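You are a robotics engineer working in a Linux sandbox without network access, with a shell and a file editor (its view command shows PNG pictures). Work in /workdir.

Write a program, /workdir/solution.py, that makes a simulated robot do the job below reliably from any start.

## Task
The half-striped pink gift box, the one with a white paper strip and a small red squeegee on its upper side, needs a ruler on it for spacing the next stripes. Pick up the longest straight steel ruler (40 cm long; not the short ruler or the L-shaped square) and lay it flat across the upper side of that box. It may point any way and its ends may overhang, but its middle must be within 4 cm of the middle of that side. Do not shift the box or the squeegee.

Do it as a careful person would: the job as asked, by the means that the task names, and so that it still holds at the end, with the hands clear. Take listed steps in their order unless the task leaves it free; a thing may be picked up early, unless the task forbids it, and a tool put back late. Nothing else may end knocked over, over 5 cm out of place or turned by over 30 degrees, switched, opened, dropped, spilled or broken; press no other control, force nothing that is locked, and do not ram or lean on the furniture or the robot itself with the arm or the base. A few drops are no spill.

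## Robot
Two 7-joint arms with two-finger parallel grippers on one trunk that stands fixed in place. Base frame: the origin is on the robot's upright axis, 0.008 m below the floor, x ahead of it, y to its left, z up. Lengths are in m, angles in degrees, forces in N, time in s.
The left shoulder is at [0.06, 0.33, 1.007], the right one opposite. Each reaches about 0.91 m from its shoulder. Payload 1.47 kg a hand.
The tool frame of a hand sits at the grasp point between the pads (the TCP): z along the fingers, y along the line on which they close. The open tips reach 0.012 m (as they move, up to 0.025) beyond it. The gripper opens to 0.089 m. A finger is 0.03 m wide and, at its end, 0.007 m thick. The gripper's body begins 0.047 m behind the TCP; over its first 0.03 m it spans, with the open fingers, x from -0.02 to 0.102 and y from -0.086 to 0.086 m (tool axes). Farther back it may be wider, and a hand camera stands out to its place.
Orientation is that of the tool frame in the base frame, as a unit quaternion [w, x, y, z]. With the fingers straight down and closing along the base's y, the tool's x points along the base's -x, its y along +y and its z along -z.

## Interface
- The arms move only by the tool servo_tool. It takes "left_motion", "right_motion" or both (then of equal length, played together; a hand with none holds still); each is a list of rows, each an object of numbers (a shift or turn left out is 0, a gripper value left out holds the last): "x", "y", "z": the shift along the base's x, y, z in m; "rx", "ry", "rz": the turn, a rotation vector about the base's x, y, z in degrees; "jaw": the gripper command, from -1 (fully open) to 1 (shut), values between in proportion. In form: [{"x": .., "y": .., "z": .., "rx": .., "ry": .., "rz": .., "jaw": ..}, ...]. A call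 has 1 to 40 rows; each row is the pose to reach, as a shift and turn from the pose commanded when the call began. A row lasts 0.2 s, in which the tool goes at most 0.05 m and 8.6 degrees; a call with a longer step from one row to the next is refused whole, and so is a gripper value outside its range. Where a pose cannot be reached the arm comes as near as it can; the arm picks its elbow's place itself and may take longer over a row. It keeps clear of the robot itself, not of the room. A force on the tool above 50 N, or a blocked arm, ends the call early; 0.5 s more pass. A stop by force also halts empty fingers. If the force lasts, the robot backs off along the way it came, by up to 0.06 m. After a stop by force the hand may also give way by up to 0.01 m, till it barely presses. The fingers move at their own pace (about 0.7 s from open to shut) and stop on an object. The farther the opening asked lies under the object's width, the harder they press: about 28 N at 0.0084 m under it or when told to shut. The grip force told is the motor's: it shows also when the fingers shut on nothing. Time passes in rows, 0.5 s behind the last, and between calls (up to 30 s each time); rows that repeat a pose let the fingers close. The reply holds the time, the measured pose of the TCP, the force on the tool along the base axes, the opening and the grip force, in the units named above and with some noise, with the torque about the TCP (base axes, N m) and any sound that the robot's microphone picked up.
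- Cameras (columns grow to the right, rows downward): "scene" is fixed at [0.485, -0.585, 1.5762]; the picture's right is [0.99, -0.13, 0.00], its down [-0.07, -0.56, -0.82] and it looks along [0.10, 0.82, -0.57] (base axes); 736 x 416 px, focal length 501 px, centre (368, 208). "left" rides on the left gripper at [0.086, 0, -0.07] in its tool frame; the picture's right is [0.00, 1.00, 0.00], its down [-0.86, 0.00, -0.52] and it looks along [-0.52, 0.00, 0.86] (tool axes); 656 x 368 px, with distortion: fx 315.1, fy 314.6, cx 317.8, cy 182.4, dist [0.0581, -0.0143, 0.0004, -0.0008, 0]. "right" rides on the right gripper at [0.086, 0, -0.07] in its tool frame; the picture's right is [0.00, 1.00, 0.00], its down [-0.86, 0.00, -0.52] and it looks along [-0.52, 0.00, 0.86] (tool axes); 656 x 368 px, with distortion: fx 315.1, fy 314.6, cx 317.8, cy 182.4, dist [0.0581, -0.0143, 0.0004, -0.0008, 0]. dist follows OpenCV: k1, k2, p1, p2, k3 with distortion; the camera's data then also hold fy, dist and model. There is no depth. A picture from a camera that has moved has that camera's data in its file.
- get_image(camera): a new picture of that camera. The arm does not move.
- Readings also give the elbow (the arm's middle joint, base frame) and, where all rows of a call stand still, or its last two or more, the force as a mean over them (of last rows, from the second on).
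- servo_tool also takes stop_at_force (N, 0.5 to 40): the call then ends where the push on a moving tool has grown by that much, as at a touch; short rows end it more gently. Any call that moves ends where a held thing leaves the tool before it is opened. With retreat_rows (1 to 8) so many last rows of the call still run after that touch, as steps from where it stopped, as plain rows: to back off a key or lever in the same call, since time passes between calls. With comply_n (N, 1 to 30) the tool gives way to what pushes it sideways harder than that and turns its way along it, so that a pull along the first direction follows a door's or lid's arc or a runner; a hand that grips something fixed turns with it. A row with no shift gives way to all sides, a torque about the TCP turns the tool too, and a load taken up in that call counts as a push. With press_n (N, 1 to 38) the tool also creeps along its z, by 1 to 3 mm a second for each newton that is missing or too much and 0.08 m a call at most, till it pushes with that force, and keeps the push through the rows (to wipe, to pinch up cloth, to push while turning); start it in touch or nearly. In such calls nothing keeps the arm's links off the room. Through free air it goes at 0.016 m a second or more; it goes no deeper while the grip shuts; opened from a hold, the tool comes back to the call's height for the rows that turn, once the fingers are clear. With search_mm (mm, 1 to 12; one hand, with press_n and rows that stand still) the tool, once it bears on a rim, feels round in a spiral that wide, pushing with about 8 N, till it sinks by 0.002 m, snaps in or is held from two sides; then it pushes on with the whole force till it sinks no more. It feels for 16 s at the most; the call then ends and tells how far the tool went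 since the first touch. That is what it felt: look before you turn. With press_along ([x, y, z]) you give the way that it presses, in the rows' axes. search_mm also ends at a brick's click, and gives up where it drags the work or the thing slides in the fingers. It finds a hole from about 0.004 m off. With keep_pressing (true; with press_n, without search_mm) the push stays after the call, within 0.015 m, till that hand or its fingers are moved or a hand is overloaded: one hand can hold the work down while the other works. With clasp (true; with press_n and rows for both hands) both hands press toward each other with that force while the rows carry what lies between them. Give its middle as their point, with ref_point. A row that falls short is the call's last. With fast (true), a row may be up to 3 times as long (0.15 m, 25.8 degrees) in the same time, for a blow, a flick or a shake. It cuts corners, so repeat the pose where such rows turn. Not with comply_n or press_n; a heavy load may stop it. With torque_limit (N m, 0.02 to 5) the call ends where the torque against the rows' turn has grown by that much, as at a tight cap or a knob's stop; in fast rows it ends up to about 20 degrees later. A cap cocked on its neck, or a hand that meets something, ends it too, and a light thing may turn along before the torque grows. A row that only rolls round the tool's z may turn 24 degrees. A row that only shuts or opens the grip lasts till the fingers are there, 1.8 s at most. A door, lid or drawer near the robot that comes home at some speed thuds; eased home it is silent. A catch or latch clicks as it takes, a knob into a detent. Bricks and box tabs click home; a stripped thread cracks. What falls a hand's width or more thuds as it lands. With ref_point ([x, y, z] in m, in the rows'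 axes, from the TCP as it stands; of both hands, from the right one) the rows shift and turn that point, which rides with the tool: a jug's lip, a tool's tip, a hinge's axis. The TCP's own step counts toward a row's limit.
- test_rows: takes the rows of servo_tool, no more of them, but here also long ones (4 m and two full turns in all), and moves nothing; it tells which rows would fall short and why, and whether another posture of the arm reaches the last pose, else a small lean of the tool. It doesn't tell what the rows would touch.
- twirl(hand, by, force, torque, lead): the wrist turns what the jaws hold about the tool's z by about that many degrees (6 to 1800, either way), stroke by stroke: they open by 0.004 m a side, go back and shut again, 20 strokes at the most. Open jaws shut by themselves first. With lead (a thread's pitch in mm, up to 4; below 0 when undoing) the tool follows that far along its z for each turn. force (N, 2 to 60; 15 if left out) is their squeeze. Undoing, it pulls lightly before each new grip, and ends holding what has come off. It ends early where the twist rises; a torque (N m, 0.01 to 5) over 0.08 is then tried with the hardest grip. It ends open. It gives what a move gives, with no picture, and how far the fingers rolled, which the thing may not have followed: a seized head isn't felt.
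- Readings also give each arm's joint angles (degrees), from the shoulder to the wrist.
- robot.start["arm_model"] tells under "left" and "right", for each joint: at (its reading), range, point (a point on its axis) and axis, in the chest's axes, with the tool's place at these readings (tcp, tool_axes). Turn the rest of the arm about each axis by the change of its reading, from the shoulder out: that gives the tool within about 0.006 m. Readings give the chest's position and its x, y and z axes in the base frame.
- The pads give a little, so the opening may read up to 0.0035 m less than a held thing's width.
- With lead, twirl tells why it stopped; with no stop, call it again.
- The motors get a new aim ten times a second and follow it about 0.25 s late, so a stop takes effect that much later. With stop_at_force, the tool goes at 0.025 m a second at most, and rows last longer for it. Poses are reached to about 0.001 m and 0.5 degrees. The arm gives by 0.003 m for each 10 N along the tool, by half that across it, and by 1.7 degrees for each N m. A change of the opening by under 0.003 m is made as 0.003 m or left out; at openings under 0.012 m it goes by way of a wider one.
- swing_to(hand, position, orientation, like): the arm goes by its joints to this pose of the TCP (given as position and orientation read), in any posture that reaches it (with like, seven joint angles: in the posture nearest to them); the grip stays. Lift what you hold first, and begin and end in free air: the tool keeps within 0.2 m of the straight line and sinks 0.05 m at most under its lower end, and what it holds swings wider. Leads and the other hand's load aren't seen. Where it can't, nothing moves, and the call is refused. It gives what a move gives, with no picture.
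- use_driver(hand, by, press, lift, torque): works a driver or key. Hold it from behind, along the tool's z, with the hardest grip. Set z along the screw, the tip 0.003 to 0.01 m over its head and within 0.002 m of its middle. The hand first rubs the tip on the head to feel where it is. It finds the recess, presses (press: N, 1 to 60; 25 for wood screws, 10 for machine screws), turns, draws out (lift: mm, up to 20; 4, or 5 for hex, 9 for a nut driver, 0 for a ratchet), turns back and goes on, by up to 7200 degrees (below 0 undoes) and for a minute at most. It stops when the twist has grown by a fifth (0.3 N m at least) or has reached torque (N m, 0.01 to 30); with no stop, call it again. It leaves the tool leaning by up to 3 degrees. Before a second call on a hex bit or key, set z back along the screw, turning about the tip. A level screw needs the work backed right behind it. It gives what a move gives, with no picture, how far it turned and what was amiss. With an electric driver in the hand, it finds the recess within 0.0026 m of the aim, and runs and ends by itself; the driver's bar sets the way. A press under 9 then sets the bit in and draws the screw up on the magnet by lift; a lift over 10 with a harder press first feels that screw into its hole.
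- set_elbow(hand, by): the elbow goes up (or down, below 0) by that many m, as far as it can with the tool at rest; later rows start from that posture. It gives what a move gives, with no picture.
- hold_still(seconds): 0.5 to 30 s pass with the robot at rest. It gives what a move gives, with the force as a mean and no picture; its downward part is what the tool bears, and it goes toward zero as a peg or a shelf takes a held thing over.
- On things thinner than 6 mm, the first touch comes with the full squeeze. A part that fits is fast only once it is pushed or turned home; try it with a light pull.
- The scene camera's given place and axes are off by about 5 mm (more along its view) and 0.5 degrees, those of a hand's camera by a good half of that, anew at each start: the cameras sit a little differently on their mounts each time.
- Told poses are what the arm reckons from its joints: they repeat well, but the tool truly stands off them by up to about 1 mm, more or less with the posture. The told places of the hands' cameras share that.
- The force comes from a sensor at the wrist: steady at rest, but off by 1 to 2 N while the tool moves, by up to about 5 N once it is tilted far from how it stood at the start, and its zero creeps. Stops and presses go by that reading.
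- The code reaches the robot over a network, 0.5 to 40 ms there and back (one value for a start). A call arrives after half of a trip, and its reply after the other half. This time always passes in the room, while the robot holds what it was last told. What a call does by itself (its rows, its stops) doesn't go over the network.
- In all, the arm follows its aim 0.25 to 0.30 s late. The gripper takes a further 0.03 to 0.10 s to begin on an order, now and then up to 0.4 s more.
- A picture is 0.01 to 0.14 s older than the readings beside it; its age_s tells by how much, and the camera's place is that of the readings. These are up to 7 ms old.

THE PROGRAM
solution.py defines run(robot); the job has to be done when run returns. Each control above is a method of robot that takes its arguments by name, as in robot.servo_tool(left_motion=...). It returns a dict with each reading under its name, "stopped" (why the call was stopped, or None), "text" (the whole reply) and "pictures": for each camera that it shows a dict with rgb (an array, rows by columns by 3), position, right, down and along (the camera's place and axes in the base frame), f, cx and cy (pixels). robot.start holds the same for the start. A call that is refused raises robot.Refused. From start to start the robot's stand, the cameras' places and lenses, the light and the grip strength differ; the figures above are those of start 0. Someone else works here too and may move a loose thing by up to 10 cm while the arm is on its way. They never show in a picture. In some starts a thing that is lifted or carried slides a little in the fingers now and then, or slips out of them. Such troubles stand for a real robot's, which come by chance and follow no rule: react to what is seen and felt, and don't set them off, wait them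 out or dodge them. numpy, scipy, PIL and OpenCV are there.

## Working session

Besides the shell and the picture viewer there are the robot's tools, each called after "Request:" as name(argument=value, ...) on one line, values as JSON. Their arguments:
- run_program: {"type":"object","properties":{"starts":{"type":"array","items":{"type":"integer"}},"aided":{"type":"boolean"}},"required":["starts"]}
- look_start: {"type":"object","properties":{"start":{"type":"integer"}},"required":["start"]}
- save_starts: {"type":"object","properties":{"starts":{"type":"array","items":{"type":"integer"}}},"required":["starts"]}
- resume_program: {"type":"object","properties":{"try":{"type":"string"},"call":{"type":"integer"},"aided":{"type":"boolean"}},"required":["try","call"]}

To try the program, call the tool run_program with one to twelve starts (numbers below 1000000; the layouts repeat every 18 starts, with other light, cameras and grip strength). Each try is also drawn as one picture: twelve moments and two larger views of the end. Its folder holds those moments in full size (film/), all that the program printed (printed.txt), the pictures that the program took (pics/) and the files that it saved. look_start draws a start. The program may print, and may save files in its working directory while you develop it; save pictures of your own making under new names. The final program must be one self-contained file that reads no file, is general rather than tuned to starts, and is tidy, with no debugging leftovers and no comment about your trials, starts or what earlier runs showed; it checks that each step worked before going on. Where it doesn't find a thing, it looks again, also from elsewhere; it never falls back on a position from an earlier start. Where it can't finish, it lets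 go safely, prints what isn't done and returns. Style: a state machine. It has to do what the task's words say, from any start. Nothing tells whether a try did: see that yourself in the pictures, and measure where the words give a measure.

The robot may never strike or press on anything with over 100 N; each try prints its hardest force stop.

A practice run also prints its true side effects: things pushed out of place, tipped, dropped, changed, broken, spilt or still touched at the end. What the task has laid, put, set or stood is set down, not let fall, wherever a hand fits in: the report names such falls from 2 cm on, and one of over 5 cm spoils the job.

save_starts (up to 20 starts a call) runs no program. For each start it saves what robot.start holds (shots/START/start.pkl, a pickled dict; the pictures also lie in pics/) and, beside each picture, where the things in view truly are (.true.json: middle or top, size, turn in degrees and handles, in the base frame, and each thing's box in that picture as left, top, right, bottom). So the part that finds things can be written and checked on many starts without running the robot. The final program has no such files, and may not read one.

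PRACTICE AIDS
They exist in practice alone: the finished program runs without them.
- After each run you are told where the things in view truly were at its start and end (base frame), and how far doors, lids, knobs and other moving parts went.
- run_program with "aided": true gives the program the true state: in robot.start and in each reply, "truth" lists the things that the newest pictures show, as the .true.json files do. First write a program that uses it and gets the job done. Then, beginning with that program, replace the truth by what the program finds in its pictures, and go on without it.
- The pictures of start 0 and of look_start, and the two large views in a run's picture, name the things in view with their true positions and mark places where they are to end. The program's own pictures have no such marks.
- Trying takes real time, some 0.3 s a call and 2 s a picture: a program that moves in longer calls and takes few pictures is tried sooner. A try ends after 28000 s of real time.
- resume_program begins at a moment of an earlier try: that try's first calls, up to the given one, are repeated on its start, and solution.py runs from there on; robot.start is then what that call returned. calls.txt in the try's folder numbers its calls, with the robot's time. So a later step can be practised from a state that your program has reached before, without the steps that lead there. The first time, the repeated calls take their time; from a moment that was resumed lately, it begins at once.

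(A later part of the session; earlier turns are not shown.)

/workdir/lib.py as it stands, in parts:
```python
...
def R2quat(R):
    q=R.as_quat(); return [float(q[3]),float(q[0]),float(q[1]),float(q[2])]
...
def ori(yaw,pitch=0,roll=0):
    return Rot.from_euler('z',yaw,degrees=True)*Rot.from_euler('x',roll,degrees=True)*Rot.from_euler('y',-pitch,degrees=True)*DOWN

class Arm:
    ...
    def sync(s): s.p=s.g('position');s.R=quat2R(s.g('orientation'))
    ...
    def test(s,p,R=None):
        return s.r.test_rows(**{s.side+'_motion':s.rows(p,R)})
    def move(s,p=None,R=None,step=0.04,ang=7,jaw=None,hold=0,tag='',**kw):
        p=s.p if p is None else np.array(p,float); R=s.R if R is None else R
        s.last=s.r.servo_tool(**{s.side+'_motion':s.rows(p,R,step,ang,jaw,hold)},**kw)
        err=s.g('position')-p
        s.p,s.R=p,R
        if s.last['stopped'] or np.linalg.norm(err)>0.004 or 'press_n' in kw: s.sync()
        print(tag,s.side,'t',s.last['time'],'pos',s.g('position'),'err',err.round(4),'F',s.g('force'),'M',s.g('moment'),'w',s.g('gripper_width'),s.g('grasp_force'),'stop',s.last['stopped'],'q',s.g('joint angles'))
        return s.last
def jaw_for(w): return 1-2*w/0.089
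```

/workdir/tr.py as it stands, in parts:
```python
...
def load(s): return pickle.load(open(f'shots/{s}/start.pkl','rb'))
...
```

Request:
run_program(starts=[1], aided=true)

```text
start 1: the program ran to its end; ended at 18 s after 17 calls; force stops 0; side effects: none; picture: runs/002_start1/film.png
truly, at the start (base frame, m): long steel ruler middle [0.758, -0.009, 0.802], turned -174.0 degrees; gift box upper side top [0.668, 0.196, 1.072], turned -70.0 degrees; glued strip end middle [0.488, 0.296, 1.032], its own corners [[0.462, 0.287, 1.02], [0.514, 0.305, 1.02], [0.514, 0.305, 1.045], [0.462, 0.287, 1.045]], 38% lying open; glued strip end middle [0.489, 0.297, 0.978], its own corners [[0.465, 0.288, 0.965], [0.514, 0.305, 0.965], [0.514, 0.305, 0.99], [0.465, 0.288, 0.99]], 38% lying open; glued strip middle [0.62, 0.329, 1.072], its own corners [[0.79, 0.399, 1.069], [0.441, 0.281, 1.071], [0.449, 0.258, 1.071], [0.798, 0.376, 1.069]], 100% lying open; paper scrap middle [0.434, -0.234, 0.8], its own corners [[0.446, -0.224, 0.8], [0.421, -0.227, 0.799], [0.423, -0.244, 0.8], [0.448, -0.241, 0.8]], 100% lying open; glued strip end middle [0.486, 0.295, 0.923], its own corners [[0.458, 0.285, 0.911], [0.514, 0.305, 0.911], [0.514, 0.305, 0.936], [0.458, 0.285, 0.936]], 42% lying open
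truly, at the end (base frame, m): long steel ruler middle [0.758, -0.008, 0.802], turned -176.0 degrees; gift box upper side top [0.668, 0.196, 1.072], turned -70.0 degrees; paper offcut middle [0.689, 0.041, 0.8], its own corners [[0.701, 0.063, 0.8], [0.665, 0.041, 0.8], [0.677, 0.02, 0.8], [0.713, 0.042, 0.8]], 100% lying open; paper offcut middle [0.757, 0.052, 0.8], its own corners [[0.78, 0.064, 0.8], [0.734, 0.064, 0.8], [0.734, 0.04, 0.8], [0.781, 0.04, 0.8]], 100% lying open; cardboard glue board middle [0.692, -0.249, 0.801], turned -97.0 degrees; paper scrap middle [0.434, -0.234, 0.8], its own corners [[0.446, -0.224, 0.8], [0.421, -0.227, 0.799], [0.423, -0.244, 0.8], [0.448, -0.241, 0.8]], 100% lying open; tool drawer middle [0.572, -0.317, 0.699], slid to 0.0 (shut 0.0, open 0.3); paper offcut middle [0.858, 0.061, 0.8], its own corners [[0.842, 0.061, 0.8], [0.858, 0.045, 0.8], [0.875, 0.062, 0.8], [0.859, 0.078, 0.8]], 100% lying open; half-striped gift box middle [0.661, 0.215, 0.936], turned -70.0 degrees; steel square middle [0.675, 0.231, 0.8], turned -152.0 degrees; glued strip end middle [0.488, 0.296, 1.032], its own corners [[0.462, 0.287, 1.02], [0.514, 0.305, 1.02], [0.514, 0.305, 1.045], [0.462, 0.287, 1.045]], 38% lying open; glued strip end middle [0.488, 0.296, 0.869], its own corners [[0.462, 0.287, 0.856], [0.514, 0.305, 0.856], [0.514, 0.305, 0.881], [0.462, 0.287, 0.881]], 34% lying open; glued strip end middle [0.486, 0.295, 0.923], its own corners [[0.458, 0.285, 0.911], [0.514, 0.305, 0.911], [0.514, 0.305, 0.936], [0.458, 0.285, 0.936]], 42% lying open; glued strip end middle [0.489, 0.297, 0.978], its own corners [[0.465, 0.288, 0.965], [0.514, 0.305, 0.965], [0.514, 0.305, 0.99], [0.465, 0.288, 0.99]], 38% lying open; covering paper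 middle [0.928, -0.305, 0.801], its own corners [[1.001, -0.145, 0.8], [0.807, -0.433, 0.803], [0.855, -0.465, 0.803], [1.049, -0.178, 0.8]], 100% lying open; glued strip middle [0.62, 0.329, 1.072], its own corners [[0.79, 0.399, 1.069], [0.441, 0.281, 1.071], [0.449, 0.258, 1.071], [0.798, 0.376, 1.069]], 100% lying open
truly, parts that move: tool drawer slides from 0 (shut) to 300 (open) mm: 0 at the start, 0 to 0 on the way, 0 at the end
'right_orientation', 'right_force', 'right_moment', 'right_gripper_width', 'right_grasp_force', 'right_joint angles', 'right_elbow', "right joints allow a turn about the tool's z of", 'chest position', 'chest axes', 'truth', 'pictures']
over2 right t 3.5 pos [ 0.6175 -0.1046  0.9528] err [ 0.0003 -0.0004  0.0008] F [ 0.2 -0.4  0.5] M [0.05 0.02 0.  ] w 0.0887 0.1 stop None q [  26.4   26.6   -5.6   83.9    2.5   69.7 -165.4]
right hand would fall short: row 5, 6 (row 5: the arm is stretched; short by 0.029 m and 0.0 degrees; no clear posture reaches the last pose from here; it does with the tool turned by [23.0, -19.0, 0.0] degrees about the base axes)
low right t 5.1 pos [ 0.5848 -0.0872  0.8419] err [-0.0005  0.0003 -0.0001] F [0.1 0.  0. ] M [0.01 0.02 0.  ] w 0.0375 0.0 stop None q [  27.7   28.4   -3.3   99.9    1.9   51.7 -162.2]
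side right t 8.1 pos [ 0.5785 -0.0277  0.8421] err [-0.0005  0.0001  0.0001] F [ 0.1 -0.1 -0.1] M [0.01 0.01 0.01] w 0.0375 0.0 stop None q [  31.5   32.4   -1.5   93.5    0.9   54.2 -156.1]
touch right t 12.3 pos [ 0.5791 -0.0275  0.827 ] err [0.0001 0.0003 0.02  ] F [ 0.1 -0.2  0.8] M [0.02 0.05 0.  ] w 0.0375 0.1 stop stopped in row 19 (right hand): the force on the tool changed by as much as was asked; the commanded pose now lies on the row's line, as far along as the tool got q [  32.7   33.7   -3.    94.     2.    52.4 -156.8]
shut right t 14.5 pos [ 0.5791 -0.027   0.8278] err [0.     0.0005 0.0008] F [0.1 0.4 1.9] M [0.02 0.02 0.  ] w 0.0 21.7 stop None q [  32.7   33.7   -3.    93.9    2.    52.4 -156.8]
{'name': 'long steel ruler', 'centre': [0.759, -0.008, 0.803], 'size': [0.405, 0.028, 0.001], 'yaw': -177.0, 'tilt': 0, 'foot_top_z': [0.802, 0.803]}
lift right t 15.4 pos [ 0.5786 -0.0277  0.8369] err [-0.0005 -0.0002 -0.0051] F [ 0.1 -0.2  0. ] M [0.03 0.02 0.  ] w 0.0 22.2 stop stopped in row 3 (right hand): the held thing left the tool; the commanded pose is now the measured one q [  32.6   32.7   -2.9   93.8    1.9   53.4 -156.8]
{'name': 'long steel ruler', 'centre': [0.758, -0.008, 0.802], 'size': [0.405, 0.028, 0.001], 'yaw': -176.0, 'tilt': 3, 'foot_top_z': [0.799, 0.805]}
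lift right t 18.4 pos [ 0.5816 -0.0577  0.8568] err [-0.0001 -0.0002 -0.0001] F [-0.1 -0.1 -0.2] M [0.01 0.   0.  ] w 0.0 22.8 stop None q [  30.2   29.    -3.1   96.3    1.8   54.7 -159.4]
{'name': 'long steel ruler', 'centre': [0.758, -0.008, 0.802], 'size': [0.405, 0.028, 0.001], 'yaw': -176.0, 'tilt': 3, 'foot_top_z': [0.799, 0.805]}
```

```bash
cd /workdir; head -c 3500 runs/002_start1/printed.txt; ls runs/002_start1/* ; cat runs/002_start1/calls.txt | cut -c1-150
cat > mont.py <<'E'
import sys,glob
from PIL import Image,ImageDraw
out=sys.argv[1];cols=int(sys.argv[2]);fs=sys.argv[3:]
ims=[Image.open(f).convert('RGB') for f in fs]
w=max(i.size[0] for i in ims);h=max(i.size[1] for i in ims)
M=Image.new('RGB',(cols*w,-(-len(ims)//cols)*h))
for i,(m,f) in enumerate(zip(ims,fs)):
    ImageDraw.Draw(m).text((3,3),f[-40:],fill=(255,255,0))
    M.paste(m,((i%cols)*w,(i//cols)*h))
M.save(out)
E
```

```text
<class 'list'> ['long steel ruler', 'gift box upper side', 'glued strip end', 'glued strip end', 'glued strip', 'paper scrap', 'glued strip end']
{'name': 'long steel ruler', 'centre': [0.758, -0.009, 0.802], 'size': [0.405, 0.028, 0.001], 'yaw': -174.0, 'tilt': 2, 'foot_top_z': [0.799, 0.805]}
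over right t 1.7 pos [ 0.5578 -0.1103  1.1511] err [ 0.0003  0.0002 -0.0009] F [ 0.1  0.  -0.5] M [ 0.   -0.01  0.01] w 0.0887 0.0 stop None q [  26.8   18.6   -4.2   62.4    1.3   99.4 -162.9]
time: 1.7
left_position: [0.2833, 0.1511, 1.2917]
left_orientation: [0.001, 0.0, 1.0, -0.001]
left_force: [-0.1, 0.2, -0.1]
left_moment: [-0.01, -0.01, 0.0]
left_gripper_width: 0.0887
left_grasp_force: 0.1
left_joint angles: [47.9, -19.8, -5.7, 79.7, -2.2, 119.8, -138.5]
left_elbow: [0.03, 0.37, 1.2999]
right_position: [0.5578, -0.1103, 1.1511]
right_orientation: [-0.003, -0.052, 0.999, -0.002]
right_force: [0.1, 0.0, -0.5]
right_moment: [0.0, -0.01, 0.01]
right_gripper_width: 0.0887
right_grasp_force: 0.0
right_joint angles: [26.8, 18.6, -4.2, 62.4, 1.3, 99.4, -162.9]
right_elbow: [0.1903, -0.269, 1.2681]
right joints allow a turn about the tool's z of: [350.0, -10.0]
chest position: [0.0002, -0.0, 1.0071]
chest axes: [[1.0, 0.0, -0.0001], [0.0, 1.0, 0.0], [0.0001, 0.0, 1.0]] [] ['stopped', 'text', 'time', 'left_position', 'left_orientation', 'left_force', 'left_moment', 'left_gripper_width', 'left_grasp_force', 'left_joint angles', 'left_elbow', 'right_position', 'right_orientation', 'right_force', 'right_moment', 'right_gripper_width', 'right_grasp_force', 'right_joint angles', 'right_elbow', "right joints allow a turn about the tool's z of", 'chest position', 'chest axes', 'truth', 'pictures']
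over2 right t 3.5 pos [ 0.6175 -0.1046  0.9528] err [ 0.0003 -0.0004  0.0008] F [ 0.2 -0.4  0.5] M [0.05 0.02 0.  ] w 0.0887 0.1 stop None q [  26.4   26.6   -5.6   83.9    2.5   69.7 -165.4]
right hand would fall short: row 5, 6 (row 5: the arm is stretched; short by 0.029 m and 0.0 degrees; no clear posture reaches the last pose from here; it does with the tool turned by [23.0, -19.0, 0.0] degrees about the base axes)
low right t 5.1 pos [ 0.5848 -0.0872  0.8419] err [-0.0005  0.0003 -0.0001] F [0.1 0.  0. ] M [0.01 0.02 0.  ] w 0.0375 0.0 stop None q [  27.7   28.4   -3.3   99.9    1.9   51.7 -162.2]
side right t 8.1 pos [ 0.5785 -0.0277  0.8421] err [-0.0005  0.0001  0.0001] F [ 0.1 -0.1 -0.1] M [0.01 0.01 0.01] w 0.0375 0.0 stop None q [  31.5   32.4   -1.5   93.5    0.9   54.2 -156.1]
touch right t 12.3 pos [ 0.5791 -0.0275  0.827 ] err [0.0001 0.0003 0.02  ] F [ 0.1 -0.2  0.8] M [0.02 0.05 0.  ] w 0.0375 0.1 stop stopped in row 19 (right hand): the force on the tool changed by as much as was asked; the commanded pose now lies on the row's line, as far along as the tool got q [  32.7   33.7   -3.    94.     2.    52.4 -156.8]
shut right t 14.5 pos [ 0.5791 -0.027   0.8278] err [0.     0.0005 0.0008] F [0.1 0.4 1.9] M [0.02 0.02 0.  ] w 0.0 21.7 stop None q [  32.7   33.7   -3.    93.9    2.    52.4 -156.8]
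{'name': 'long steel ruler', 'centre': [0.759, -0.008, 0.803], 'size': [0.405, 0.028, 0.001], 'yaw': -177.0, 'tilt': 0, 'foot_top_z': [0.802, 0.803]}
lift right t 15.4 pos [ 0.5786 -0.0277  0.8369] err [-0.0005 -0.0002 -0.0051] F [ 0.1 -0.2  0. ] M [0.03 0.02 0.  ] w 0.0 22.2 stop stopped in row 3 (right hand): the held thing left the tool; the commanded pose is now the measured one q [  32.6   32.7   -2.9   93.8    1.9   53.4 -156.8]
{'name': 'long steelruns/002_start1/calls.txt
runs/002_start1/film.png
runs/002_start1/printed.txt
runs/002_start1/solution.py

runs/002_start1/film:
00_0s.png
01_0s.png
02_5s.png
03_5s.png
04_8s.png
05_8s.png
06_14s.png
07_14s.png
08_18s.png
09_18s.png
10_18s.png
11_18s.png

runs/002_start1/pics:
000_left.json
000_left.png
000_right.json
000_right.png
000_scene.json
000_scene.png
003_right.json
003_right.png
007_right.json
007_right.png
009_right.json
009_right.png
010_scene.json
010_scene.png
014_right.json
014_right.png
016_right.json
016_right.png
018_right.json
018_right.png
019_scene.json
019_scene.png
1 1.7 s servo_tool
2 3.5 s servo_tool
3 3.5 s get_image
4 3.5 s test_rows
5 5.1 s servo_tool
6 5.1 s get_image
7 8.1 s servo_tool
8 8.1 s get_image
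9 8.1 s get_image
10 12.3 s servo_tool
11 14.5 s servo_tool
12 14.5 s get_image
13 15.4 s servo_tool
14 15.4 s get_image
15 18.4 s servo_tool
16 18.4 s get_image
17 18.4 s get_image
```

View /workdir/runs/002_start1/film.png

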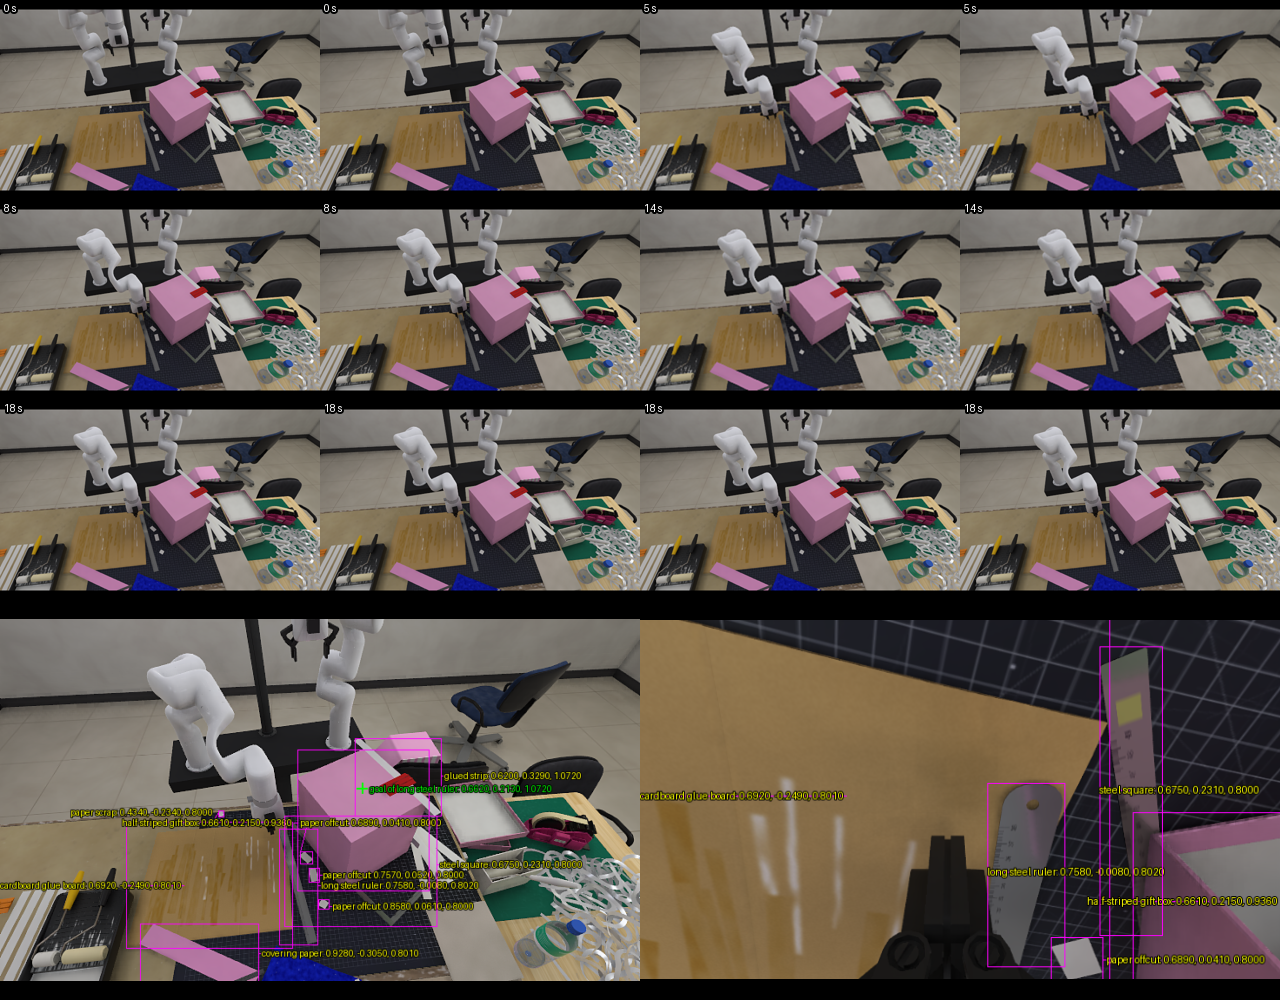

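```bash
cd /workdir; p=runs/002_start1/pics; python3 mont.py pics/a.png 2 $p/003_right.png $p/007_right.png $p/009_right.png $p/014_right.png
```

```text
(no output)
```

View /workdir/pics/a.png

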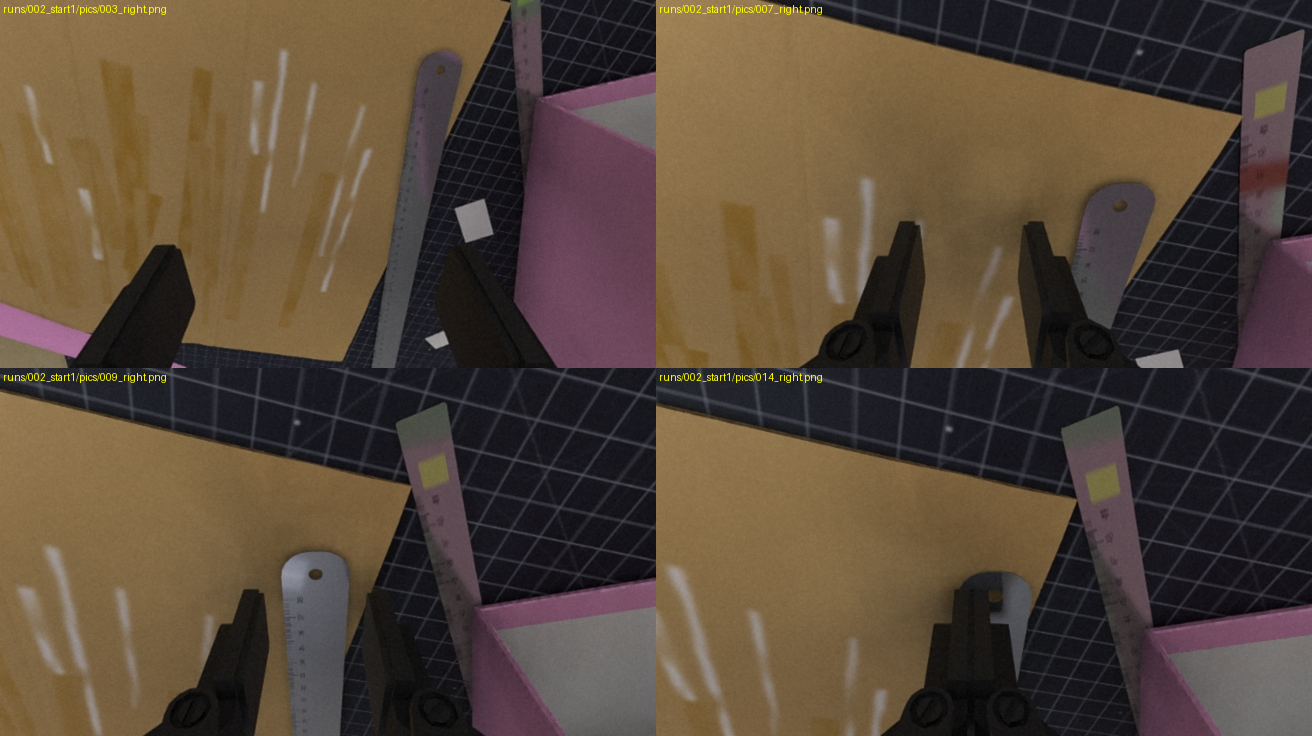

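```bash
cd /workdir; cat > e2.py <<'E'
def T(rep,name):
    for t in rep.get('truth',[]):
        if t['name']==name: return t
def show(robot,cam):
    rep=robot.get_image(camera=cam)
    for nme in ('long steel ruler','cardboard glue board'):
        t=T(rep,nme)
        if t: print('   ',nme,t['centre'],t['yaw'],t['tilt'],t['foot_top_z'])
    return T(rep,'long steel ruler')
def dirv(y): return np.array([np.cos(np.radians(y)),np.sin(np.radians(y)),0])
def run(robot):
    r=T(robot.start,'long steel ruler'); top=T(robot.start,'gift box upper side')
    a=Arm(robot,'right')
    yaw=r['yaw']+180; e=dirv(yaw); n=dirv(yaw+90);Z=np.array([0,0,1.])
    c=np.array(r['centre']); g=c-0.175*e
    a.move(g-0.08*n-0.03*e+0.35*Z,ori(yaw),tag='over')
    a.move(g-0.06*n+0.05*Z,jaw=1,hold=2,tag='low')
    g=g-0.004*n
    a.move(g+0.035*Z,step=0.005,stop_at_force=3,tag='side')
    a.move(g+0.015*Z,step=0.001,stop_at_force=2,tag='touch')
    a.move(hold=4,press_n=3,tag='press')
    show(robot,'right')
    for i in range(2):
        a.move(a.p-0.11*dirv(yaw+5),step=0.006,press_n=3,tag='drag')
        show(robot,'right')
    a.move(a.p+0.02*Z,step=0.005,tag='up')
    a.move(a.p+0.15*Z,jaw=-1,hold=2,tag='up')
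    r=show(robot,'right')
    yaw=r['yaw']+180; e=dirv(yaw); c=np.array(r['centre'])
    psi=yaw+45; h=dirv(psi)
    g=c-0.175*e-0.008*h
    R=ori(psi-90,roll=90)
    pre=g-0.08*h
    print(a.test(pre+0.12*Z,R)['text'])
    a.move(pre+0.12*Z,R,jaw=jaw_for(0.04),tag='turn')
    show(robot,'scene')
    print(a.test(pre,R)['text'])
    a.move(pre,step=0.005,stop_at_force=5,tag='pre')
    show(robot,'right');show(robot,'scene')
    a.move(g,step=0.005,stop_at_force=4,tag='in')
    show(robot,'right')
    a.move(jaw=1,hold=4,tag='shut')
    show(robot,'right');show(robot,'scene')
    a.move(a.p+0.03*Z,step=0.005,hold=3,tag='lift')
    show(robot,'scene')
    zt=top['top'][2]
    a.move([a.p[0],a.p[1],zt+0.04],step=0.02,hold=3,tag='raise')
    show(robot,'scene')
    by=top['yaw']+90; goal=np.array(top['top'])+0.01*dirv(by+90)
    dR=Rot.from_euler('z',by-yaw,degrees=True)
    p=goal+dR.apply(g-c)
    print(a.test(p+0.04*Z,dR*R)['text'])
    a.move(p+0.04*Z,dR*R,step=0.02,ang=3,hold=3,tag='carry')
    show(robot,'scene');show(robot,'left')
    a.move(p+0.008*Z,step=0.01,hold=3,tag='lower')
    a.move(p-0.005*Z,step=0.0007,stop_at_force=1.5,tag='touch')
    show(robot,'right')
    a.move(jaw=jaw_for(0.03),hold=4,tag='open')
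    a.move(a.p-0.08*dR.apply(h),step=0.01,tag='back')
    show(robot,'scene')
E
cat lib.py e2.py > solution.py
```

```text
(no output)
```

Request:
run_program(starts=[1], aided=true)

```text
start 1: the program ran to its end; ended at 59 s after 39 calls; force stops 0; side effects: long ruler was dragged, not carried; picture: runs/003_start1/film.png
truly, at the start (base frame, m): long steel ruler middle [0.758, -0.009, 0.802], turned -174.0 degrees; gift box upper side top [0.668, 0.196, 1.072], turned -70.0 degrees; glued strip end middle [0.488, 0.296, 1.032], its own corners [[0.462, 0.287, 1.02], [0.514, 0.305, 1.02], [0.514, 0.305, 1.045], [0.462, 0.287, 1.045]], 38% lying open; glued strip end middle [0.489, 0.297, 0.978], its own corners [[0.465, 0.288, 0.965], [0.514, 0.305, 0.965], [0.514, 0.305, 0.99], [0.465, 0.288, 0.99]], 38% lying open; glued strip middle [0.62, 0.329, 1.072], its own corners [[0.79, 0.399, 1.069], [0.441, 0.281, 1.071], [0.449, 0.258, 1.071], [0.798, 0.376, 1.069]], 100% lying open; paper scrap middle [0.434, -0.234, 0.8], its own corners [[0.446, -0.224, 0.8], [0.421, -0.227, 0.799], [0.423, -0.244, 0.8], [0.448, -0.241, 0.8]], 100% lying open; glued strip end middle [0.486, 0.295, 0.923], its own corners [[0.458, 0.285, 0.911], [0.514, 0.305, 0.911], [0.514, 0.305, 0.936], [0.458, 0.285, 0.936]], 42% lying open
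truly, at the end (base frame, m): long steel ruler middle [0.557, -0.044, 0.803], turned -172.0 degrees; gift box upper side top [0.668, 0.196, 1.072], turned -70.0 degrees; glued strip end middle [0.488, 0.296, 1.032], its own corners [[0.462, 0.287, 1.02], [0.514, 0.305, 1.02], [0.514, 0.305, 1.045], [0.462, 0.287, 1.045]], 38% lying open; glued strip end middle [0.489, 0.297, 0.978], its own corners [[0.465, 0.288, 0.965], [0.514, 0.305, 0.965], [0.514, 0.305, 0.99], [0.465, 0.288, 0.99]], 38% lying open; glued strip end middle [0.486, 0.295, 0.923], its own corners [[0.458, 0.285, 0.911], [0.514, 0.305, 0.911], [0.514, 0.305, 0.936], [0.458, 0.285, 0.936]], 42% lying open; half-striped gift box middle [0.661, 0.215, 0.936], turned -70.0 degrees; glued strip end middle [0.488, 0.296, 0.869], its own corners [[0.462, 0.287, 0.856], [0.514, 0.305, 0.856], [0.514, 0.305, 0.881], [0.462, 0.287, 0.881]], 34% lying open; glued strip middle [0.62, 0.329, 1.072], its own corners [[0.79, 0.399, 1.069], [0.441, 0.281, 1.071], [0.449, 0.258, 1.071], [0.798, 0.376, 1.069]], 100% lying open; red squeegee middle [0.67, 0.322, 1.075], turned -70.0 degrees; paper offcut middle [0.689, 0.041, 0.8], its own corners [[0.701, 0.063, 0.8], [0.665, 0.041, 0.8], [0.677, 0.02, 0.8], [0.713, 0.042, 0.8]], 100% lying open; paper offcut middle [0.757, 0.052, 0.8], its own corners [[0.78, 0.064, 0.8], [0.734, 0.064, 0.8], [0.734, 0.04, 0.8], [0.781, 0.04, 0.8]], 100% lying open; paper scrap middle [0.434, -0.234, 0.8], its own corners [[0.446, -0.224, 0.8], [0.421, -0.227, 0.799], [0.423, -0.244, 0.8], [0.448, -0.241, 0.8]], 100% lying open; glued strip end middle [0.748, 0.388, 1.032], its own corners [[0.719, 0.378, 1.02], [0.776, 0.399, 1.02], [0.776, 0.399, 1.045], [0.719, 0.378, 1.045]], 42%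 lying open; steel square middle [0.675, 0.231, 0.8], turned -152.0 degrees; glued strip end middle [0.75, 0.389, 0.978], its own corners [[0.719, 0.378, 0.965], [0.78, 0.4, 0.965], [0.78, 0.4, 0.99], [0.719, 0.378, 0.99]], 43% lying open
truly, parts that move: tool drawer slides from 0 (shut) to 300 (open) mm: 0 at the start, 0 to 0 on the way, 0 at the end
1 -109.4 -150.   153.  -168.    -4.5  -73.9]
    long steel ruler [0.557, -0.044, 0.803] -172.0 0 [0.802, 0.803]
    cardboard glue board [0.692, -0.249, 0.801] -97.0 0 [0.799, 0.802]
shut right t 37.8 pos [ 0.3411 -0.1255  0.8461] err [ 0.     -0.0001  0.    ] F [-0.3 -1.3 -1.6] M [ 0.2  -0.15  0.08] w 0.0 23.1 stop None q [  65.1 -109.4 -150.   153.  -168.    -4.5  -73.9]
    long steel ruler [0.557, -0.044, 0.803] -172.0 0 [0.802, 0.803]
    cardboard glue board [0.692, -0.249, 0.801] -97.0 0 [0.799, 0.802]
    long steel ruler [0.557, -0.044, 0.803] -172.0 0 [0.802, 0.803]
    cardboard glue board [0.692, -0.249, 0.801] -97.0 0 [0.799, 0.802]
lift right t 40.4 pos [ 0.3407 -0.1257  0.8761] err [-0.0004 -0.0003  0.    ] F [-0.3 -1.3 -1.7] M [ 0.2  -0.15  0.07] w 0.0 22.0 stop None q [  64.7 -107.3 -146.6  157.9 -165.6   -1.5  -72.8]
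    long steel ruler [0.557, -0.044, 0.803] -172.0 0 [0.802, 0.803]
    cardboard glue board [0.692, -0.249, 0.801] -97.0 0 [0.799, 0.802]
raise right t 43.9 pos [ 0.34   -0.1258  1.1121] err [-0.0011 -0.0004  0.0001] F [-0.2 -1.5 -1.6] M [ 0.2  -0.14  0.11] w 0.0 22.7 stop None q [  73.3  -99.   -75.1  171.2 -123.1   15.9  -44.7]
    long steel ruler [0.557, -0.044, 0.803] -172.0 0 [0.802, 0.803]
every row is in reach
carry right t 48.3 pos [0.4967 0.1377 1.1119] err [-0.0001 -0.0006 -0.0001] F [-0.3 -1.3 -1.5] M [ 0.19 -0.1   0.03] w 0.0 22.8 stop None q [ 149.1  -94.9  -78.3  115.5 -147.    22.8  -34.6]
    long steel ruler [0.557, -0.044, 0.803] -172.0 0 [0.802, 0.803]
    long steel ruler [0.557, -0.044, 0.803] -172.0 0 [0.802, 0.803]
lower right t 50.3 pos [0.4962 0.1379 1.0799] err [-0.0006 -0.0004 -0.0001] F [-0.4 -1.3 -1.3] M [ 0.18 -0.08  0.03] w 0.0 22.6 stop None q [ 148.5  -98.8  -80.7  116.3 -152.    22.1  -34. ]
touch right t 54.6 pos [0.4961 0.138  1.0674] err [-0.0007 -0.0003  0.0004] F [-0.1 -1.2 -1.5] M [ 0.2  -0.1   0.06] w 0.0 22.7 stop None q [ 148.3 -100.3  -81.7  116.4 -153.8   21.8  -33.9]
    long steel ruler [0.557, -0.044, 0.803] -172.0 0 [0.802, 0.803]
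open right t 56.4 pos [0.4961 0.138  1.0674] err [-0.0007 -0.0003  0.0004] F [-0.1 -1.2 -1.4] M [ 0.19 -0.09  0.07] w 0.0301 0.0 stop None q [ 148.3 -100.3  -81.7  116.4 -153.8   21.8  -33.9]
back right t 58.6 pos [0.4621 0.066  1.0664] err [-0.0008  0.0002 -0.0006] F [-0.3 -0.9 -1.5] M [ 0.21 -0.1   0.02] w 0.0301 0.0 stop None q [ 132.5  -99.4  -83.7  130.7 -152.    20.4  -32.9]
    long steel ruler [0.557, -0.044, 0.803] -172.0 0 [0.802, 0.803]
```

```bash
cd /workdir; head -32 runs/003_start1/printed.txt
```

```text
over right t 2.4 pos [ 0.5623 -0.109   1.1521] err [-0.0002  0.001   0.0001] F [0.  0.  0.2] M [0. 0. 0.] w 0.0887 0.0 stop None q [  26.7   19.5   -4.1   61.     1.1   99.4 -162.9]
low right t 5.7 pos [ 0.5905 -0.0871  0.8515] err [ 0.0003 -0.0001 -0.0005] F [0. 0. 0.] M [-0.01  0.    0.  ] w 0.0 21.8 stop None q [  27.6   28.5   -3.4   97.9    1.8   53.6 -162.4]
side right t 8.7 pos [ 0.5846 -0.0308  0.837 ] err [ 0.0002  0.0005 -0.    ] F [ 0.2 -0.2 -0.1] M [0.02 0.02 0.01] w 0.0 22.3 stop None q [  31.1   33.5   -1.6   92.5    0.9   54.  -156.8]
touch right t 11.6 pos [ 0.5845 -0.0308  0.8278] err [0.0001 0.0005 0.0108] F [ 0.2 -0.1  0.7] M [ 0.03 -0.01  0.  ] w 0.0 22.2 stop stopped in row 12 (right hand): the force on the tool changed by as much as was asked; the commanded pose now lies on the row's line, as far along as the tool got q [  30.9   34.2   -1.5   93.     0.8   52.9 -156.7]
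press right t 13.2 pos [ 0.5845 -0.0307  0.8278] err [0.     0.0001 0.    ] F [-0.5 -0.6  2.6] M [0.03 0.01 0.  ] w 0.0 21.6 stop None q [  30.9   34.2   -1.4   93.     0.8   52.9 -156.7]
    long steel ruler [0.758, -0.009, 0.803] -174.0 0 [0.802, 0.803]
    cardboard glue board [0.692, -0.249, 0.801] -97.0 0 [0.799, 0.803]
drag right t 17.6 pos [ 0.4774 -0.0521  0.8275] err [ 0.0009 -0.0004 -0.0003] F [ 1.5 -0.2  3.2] M [ 0.01 -0.05 -0.01] w 0.0 21.8 stop None q [  33.1   16.8    0.6  120.3   -0.6   42.7 -151.7]
    long steel ruler [0.651, -0.029, 0.804] -174.0 0 [0.802, 0.806]
    cardboard glue board [0.692, -0.249, 0.801] -97.0 0 [0.799, 0.803]
drag right t 21.9 pos [ 0.3677 -0.073   0.8223] err [-0.0017  0.0001 -0.0052] F [0.6 0.2 0.7] M [-0.01  0.01  0.  ] w 0.0 22.3 stop None q [  35.8    1.3    4.2  142.2   -0.5   36.4 -145.6]
    long steel ruler [0.557, -0.044, 0.804] -173.0 2 [0.796, 0.813]
    cardboard glue board [0.692, -0.249, 0.801] -97.0 0 [0.799, 0.802]
up right t 23.5 pos [ 0.3683 -0.0734  0.8417] err [ 0.0006 -0.0004 -0.0006] F [ 0.1 -0.1 -0.1] M [0.01 0.02 0.  ] w 0.0 21.9 stop None q [ 3.560e+01 -1.300e+00  4.200e+00  1.413e+02 -1.000e-01  4.000e+01
 -1.460e+02]
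up right t 25.3 pos [ 0.368  -0.0732  0.9921] err [ 0.0003 -0.0002 -0.0002] F [0.  0.  0.1] M [-0.01  0.   -0.01] w 0.0887 0.1 stop None q [  35.4  -14.1    4.2  127.5    0.9   66.5 -146.8]
    long steel ruler [0.557, -0.044, 0.803] -172.0 0 [0.802, 0.803]
    cardboard glue board [0.692, -0.249, 0.801] -97.0 0 [0.799, 0.802]
every row is in reach
turn right t 30.3 pos [ 0.3313 -0.1387  0.9224] err [ 0.0006 -0.0001 -0.0006] F [-0.1 -1.5 -1.5] M [ 0.18 -0.13  0.12] w 0.04 0.1 stop None q [  60.9 -100.7 -143.9  166.6 -153.3   -0.3  -81.4]
    long steel ruler [0.557, -0.044, 0.803] -172.0 0 [0.802, 0.803]
    cardboard glue board [0.692, -0.249, 0.801] -97.0 0 [0.799, 0.802]
right hand would fall short: row 3 (row 3: the arm would meet the robot's body; short by 0.04 m and 0.0 degrees; no clear posture reaches the last pose from here; it does with the tool turned by [-12.0, 9.0, 0.0] degrees about the base axes)
pre right t 34.2 pos [ 0.3312 -0.1385  0.8568] err [0.0005 0.0001 0.0538] F [-0.1 -1.5 -1.6] M [ 0.19 -0.14  0.11] w 0.04 0.0 stop stopped in row 15 (right hand): the arm was blocked (arm near the robot's body); the commanded pose is now the measured one q [  63.5 -104.8 -149.3  155.7 -167.2   -6.6  -73.2]
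    long steel ruler [0.557, -0.044, 0.803] -172.0 0 [0.802, 0.803]
    cardboard glue board [0.692, -0.249, 0.801] -97.0 0 [0.799, 0.802]
    long steel ruler [0.557, -0.044, 0.803] -172.0 0 [0.802, 0.803]
    cardboard glue board [0.692, -0.249, 0.801] -97.0 0 [0.799, 0.802]
in right t 35.8 pos [ 0.3411 -0.1254  0.8461] err [-0.0378 -0.0507  0.0431] F [-0.4 -1.2 -1.7] M [ 0.2  -0.15  0.07] w 0.04 0.0 stop None q [  65.1 -109.4 -150.   153.  -168.    -4.5  -73.9]
    long steel ruler [0.557, -0.044, 0.803] -172.0 0 [0.802, 0.803]
    cardboard glue board [0.692, -0.249, 0.801] -97.0 0 [0.799, 0.802]
shut right t 37.8 pos [ 0.3411 -0.1255  0.8461] err [ 0.     -0.0001  0.    ] F [-0.3 -1.3 -1.6] M [ 0.2  -0.15  0.08] w 0.0 23.1 stop None q [  65.1 -109.4 -150.   153.  -168.    -4.5  -73.9]
```

View /workdir/runs/003_start1/film.png

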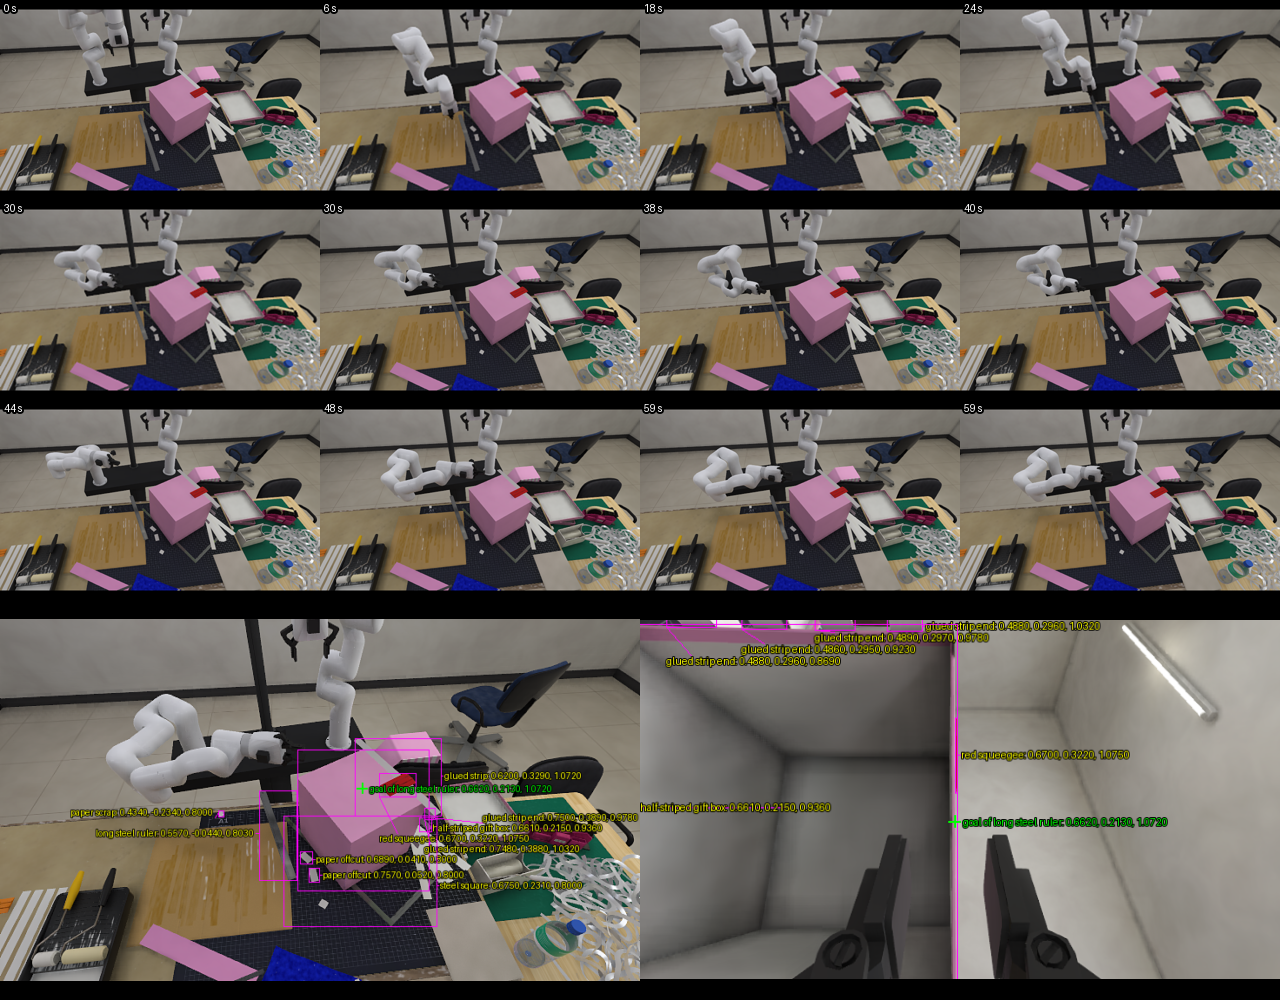

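```bash
cd /workdir; cat > kin.py <<'E'
from lib import *; from tr import *
from scipy.optimize import least_squares
d=load(0);M=d['arm_model'];CH=np.array(d['chest position'])
def fk(side,q):
    m=M[side];R=np.eye(3);t=np.zeros(3);pts=[]
    for a,p,q0,qq in zip(m['axis'],m['point'],m['at'],q):
        a=np.array(a);p=np.array(p);pts.append(R@p+t+CH)
        Ri=Rot.from_rotvec(a/np.linalg.norm(a)*np.radians(qq-q0)).as_matrix()
        t=t+R@(p-Ri@p);R=R@Ri
    return R@m['tcp']+t+CH,R@np.array(m['tool_axes']).T,pts
def ik(side,p,R,q0,w=1e-4):
    q0=np.array(q0,float)
    def f(q):
        pp,RR,_=fk(side,q)
        return np.r_[pp-p,0.3*(Rot.from_matrix(RR)*R.inv()).as_rotvec(),w*np.radians(q-q0)]
    s=least_squares(f,q0);return s.x,np.linalg.norm(s.fun[:6])
if __name__=='__main__':
  np.set_printoptions(suppress=True,precision=3,linewidth=200)
  for y in (-0.22,0.0):
    q=[35,-14,4,127,1,66,-147]
    for s in np.linspace(0,1,7):
        q,e=ik('right',np.array([0.40,y,1.0]),ori(-10*s,roll=90*s),q);print(q.round(),round(e,4),fk('right',q)[2][3],fk('right',q)[2][4])
    q,e=ik('right',np.array([0.35,y,0.8]),ori(-10,roll=90),q);print(q.round(),round(e,4),fk('right',q)[2][3],fk('right',q)[2][4])
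    q,e=ik('right',np.array([0.35,y,0.8]),ori(-10,roll=90),[-10,20,0,140,q[4],90,q[6]]);print('alt',q.round(),round(e,4),fk('right',q)[2][3],fk('right',q)[2][4])
    q,e=ik('right',np.array([0.40,y,1.12]),ori(-10,roll=90),q);print(q.round(),round(e,4),fk('right',q)[2][3],fk('right',q)[2][4])
    q,e=ik('right',np.array([0.48,y+.24,1.08]),ori(0,roll=90),q);print(q.round(),round(e,4),fk('right',q)[2][3],fk('right',q)[2][4])
E
python3 kin.py
```

```text
[  27.  -23.   -8.  134.   -3.   69. -159.] 0.0 [ 0.003 -0.367  1.297] [ 0.329 -0.247  1.247]
[  28.  -27.  -16.  138.    8.   64. -168.] 0.0 [-0.012 -0.385  1.291] [ 0.323 -0.297  1.234]
[  30.  -30.  -25.  143.   20.   61. -178.] 0.0 [-0.021 -0.403  1.284] [ 0.317 -0.341  1.213]
[  33.  -32.  -35.  146.   31.   59. -190.] 0.0 [-0.025 -0.422  1.277] [ 0.311 -0.378  1.183]
[  38.  -34.  -47.  150.   43.   60. -202.] 0.0 [-0.021 -0.441  1.271] [ 0.307 -0.41   1.148]
[  46.  -34.  -62.  152.   53.   63. -215.] 0.0 [-0.007 -0.464  1.264] [ 0.305 -0.436  1.105]
[  59.  -38.  -80.  153.   59.   66. -225.] 0.0 [ 0.013 -0.507  1.242] [ 0.305 -0.454  1.054]
[  86.  -61. -128.  151.   36.   49. -246.] 0.0 [ 0.082 -0.603  1.123] [ 0.276 -0.458  0.869]
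alt [ -25.   34.   -3.  146.   72.   91. -271.] 0.0 [ 0.248 -0.422  1.219] [ 0.309 -0.463  0.876]
[ -24.  -21.   -3.  147.   79.  103. -216.] 0.0 [ 0.006 -0.308  1.299] [ 0.297 -0.452  1.165]
[  -2.    3.   18.  128.  100.   77. -222.] 0.0 [ 0.127 -0.316  1.297] [ 0.424 -0.227  1.131]
[  38.   -0.    7.  112.    0.   68. -136.] 0.0 [ 0.096 -0.295  1.3  ] [ 0.345 -0.053  1.247]
[  37.   -8.    3.  123.   14.   55. -146.] 0.0 [ 0.069 -0.32   1.304] [ 0.334 -0.103  1.227]
[  39.  -13.   -2.  133.   32.   45. -161.] 0.0 [ 0.05  -0.34   1.304] [ 0.32  -0.141  1.201]
[  42.  -16.   -8.  140.   56.   39. -181.] 0.0 [ 0.042 -0.356  1.303] [ 0.309 -0.166  1.175]
[  44.  -16.  -13.  144.   82.   41. -205.] 0.0 [ 0.043 -0.362  1.303] [ 0.309 -0.188  1.151]
[  43.  -14.  -17.  148.  102.   53. -226.] 0.0 [ 0.054 -0.357  1.304] [ 0.315 -0.214  1.116]
[  41.   -7.  -21.  152.  115.   71. -240.] 0.0 [ 0.082 -0.336  1.304] [ 0.32  -0.236  1.066]
[  35.   34.  -14.  150.  123.   99. -269.] 0.0 [ 0.238 -0.221  1.22 ] [ 0.306 -0.243  0.876]
alt [   6.   34.   11.  149.  116.   86. -275.] 0.0 [ 0.266 -0.297  1.219] [ 0.314 -0.244  0.876]
[  10.  -24.   10.  148.  111.   68. -217.] 0.0 [-0.012 -0.334  1.296] [ 0.298 -0.233  1.166]
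[  29.   23.   15.  101.  114.   52. -224.] 0.0 [ 0.194 -0.24   1.257] [ 0.425 -0.007  1.133]
```

```bash
cd /workdir; cat > e3.py <<'E'
np.set_printoptions(suppress=True,linewidth=200)
def T(rep,name):
    for t in rep.get('truth',[]):
        if t['name']==name: return t
def show(robot,cam):
    rep=robot.get_image(camera=cam)
    for nme in ('long steel ruler','half-striped gift box'):
        t=T(rep,nme)
        if t: print('   ',nme,t['centre'],t['yaw'],t['tilt'],t['foot_top_z'])
    return T(rep,'long steel ruler')
def dirv(y): return np.array([np.cos(np.radians(y)),np.sin(np.radians(y)),0])
def run(robot):
    r=T(robot.start,'long steel ruler'); top=T(robot.start,'gift box upper side')
    a=Arm(robot,'right');l=Arm(robot,'left');Z=np.array([0,0,1.])
    yaw=r['yaw']+180; e=dirv(yaw); n=dirv(yaw+90)
    c=np.array(r['centre']); ty=yaw-13; tn=dirv(ty); edge=(c-0.2025*e)@tn-0.128
    tc=np.array(top['top'])
    a.move(c-0.27*e-0.1*n+0.36*Z,ori(0,pitch=0),tag='look')
    r=show(robot,'right')
    a.move(c-0.27*e-0.2*n+0.30*Z,ori(0,pitch=10),tag='look')
    r=show(robot,'right')
    l.move(tc+[-0.25,0.05,0.22],ori(0,pitch=20),tag='leftlook')
    show(robot,'left')
    for k in range(3):
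        yaw=r['yaw']+180; e=dirv(yaw); n=dirv(yaw+90);c=np.array(r['centre'])
        end=c-0.2025*e
        need=(end@tn-edge+0.08)/(e@tn)
        if need<0.012: break
        s=0.12
        while np.linalg.norm((end+s*e-[0.06,-0.33,0])[:2])>0.70: s-=0.01
        g=end+s*e
        a.move(g-0.04*n+0.1*Z,ori(min(yaw,15)),jaw=1,hold=2,tag='low')
        r2=show(robot,'right') or show(robot,'scene')
        if np.linalg.norm(np.array(r2['centre'])-c)>0.005: r=r2;print('MOVED');continue
        a.move(g+0.035*Z,step=0.01,tag='side')
        r2=show(robot,'scene')
        if r2 and np.linalg.norm(np.array(r2['centre'])-c)>0.005: r=r2;print('MOVED');continue
        a.move(g+0.015*Z,step=0.001,stop_at_force=2,tag='touch')
        a.move(hold=2,press_n=3,tag='press')
        a.move(a.p-min(need,g@tn-edge-0.03)*e,step=0.006,press_n=3,tag='drag')
        a.move(a.p+0.02*Z,step=0.005,tag='up')
        a.move(a.p+0.25*Z-0.1*e-0.03*n,ori(0),jaw=-1,hold=1,tag='up')
        r=show(robot,'right')
    yaw=r['yaw']+180; e=dirv(yaw); c=np.array(r['centre'])
    psi=ty+80; h=dirv(psi)
    g=c-0.175*e-0.005*h
    R=ori(psi-90,roll=90)
    pre=g-0.06*h
    sw=np.array([pre[0],pre[1]-0.05,c[2]+0.22])
    a.move(sw,tag='swingpt')
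    a.last=robot.swing_to(hand='right',position=list(map(float,sw)),orientation=R2quat(R),like=[-10,0,0,148,95,90,120]);print(a.last['text'][:200]);a.sync()
    a.move(pre+0.03*Z,R,jaw=jaw_for(0.04),tag='turn')
    a.move(pre,step=0.005,stop_at_force=5,tag='pre')
    show(robot,'right');show(robot,'scene')
    a.move(g,step=0.005,stop_at_force=4,tag='in')
    show(robot,'right')
    a.move(hold=4,tag='zero')
    a.move(jaw=1,hold=4,tag='shut')
    show(robot,'right')
    a.move(a.p+0.03*Z,step=0.005,hold=4,tag='lift')
    show(robot,'scene')
    zt=top['top'][2]
    a.move([a.p[0],a.p[1],zt+0.04],step=0.02,hold=4,tag='raise')
    show(robot,'scene');show(robot,'right')
    by=top['yaw']+90; goal=np.array(top['top'])+0.01*dirv(by+90)
    dR=Rot.from_euler('z',by-yaw,degrees=True)
    p=goal+dR.apply(g-c)
    a.move(p+0.04*Z,dR*R,step=0.02,ang=3,hold=4,tag='carry')
    show(robot,'scene');show(robot,'left');show(robot,'right')
    a.move(p+0.008*Z,step=0.01,hold=4,tag='lower')
    a.move(p-0.005*Z,step=0.0007,stop_at_force=1.5,tag='touch')
    a.move(hold=4,tag='rest')
    show(robot,'left')
    a.move(jaw=jaw_for(0.03),hold=4,tag='open')
    a.move(a.p-0.08*dR.apply(h),step=0.01,tag='back')
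    show(robot,'left');show(robot,'scene')
    print('.'*3000)
E
cat lib.py e3.py > solution.py
```

```text
(no output)
```

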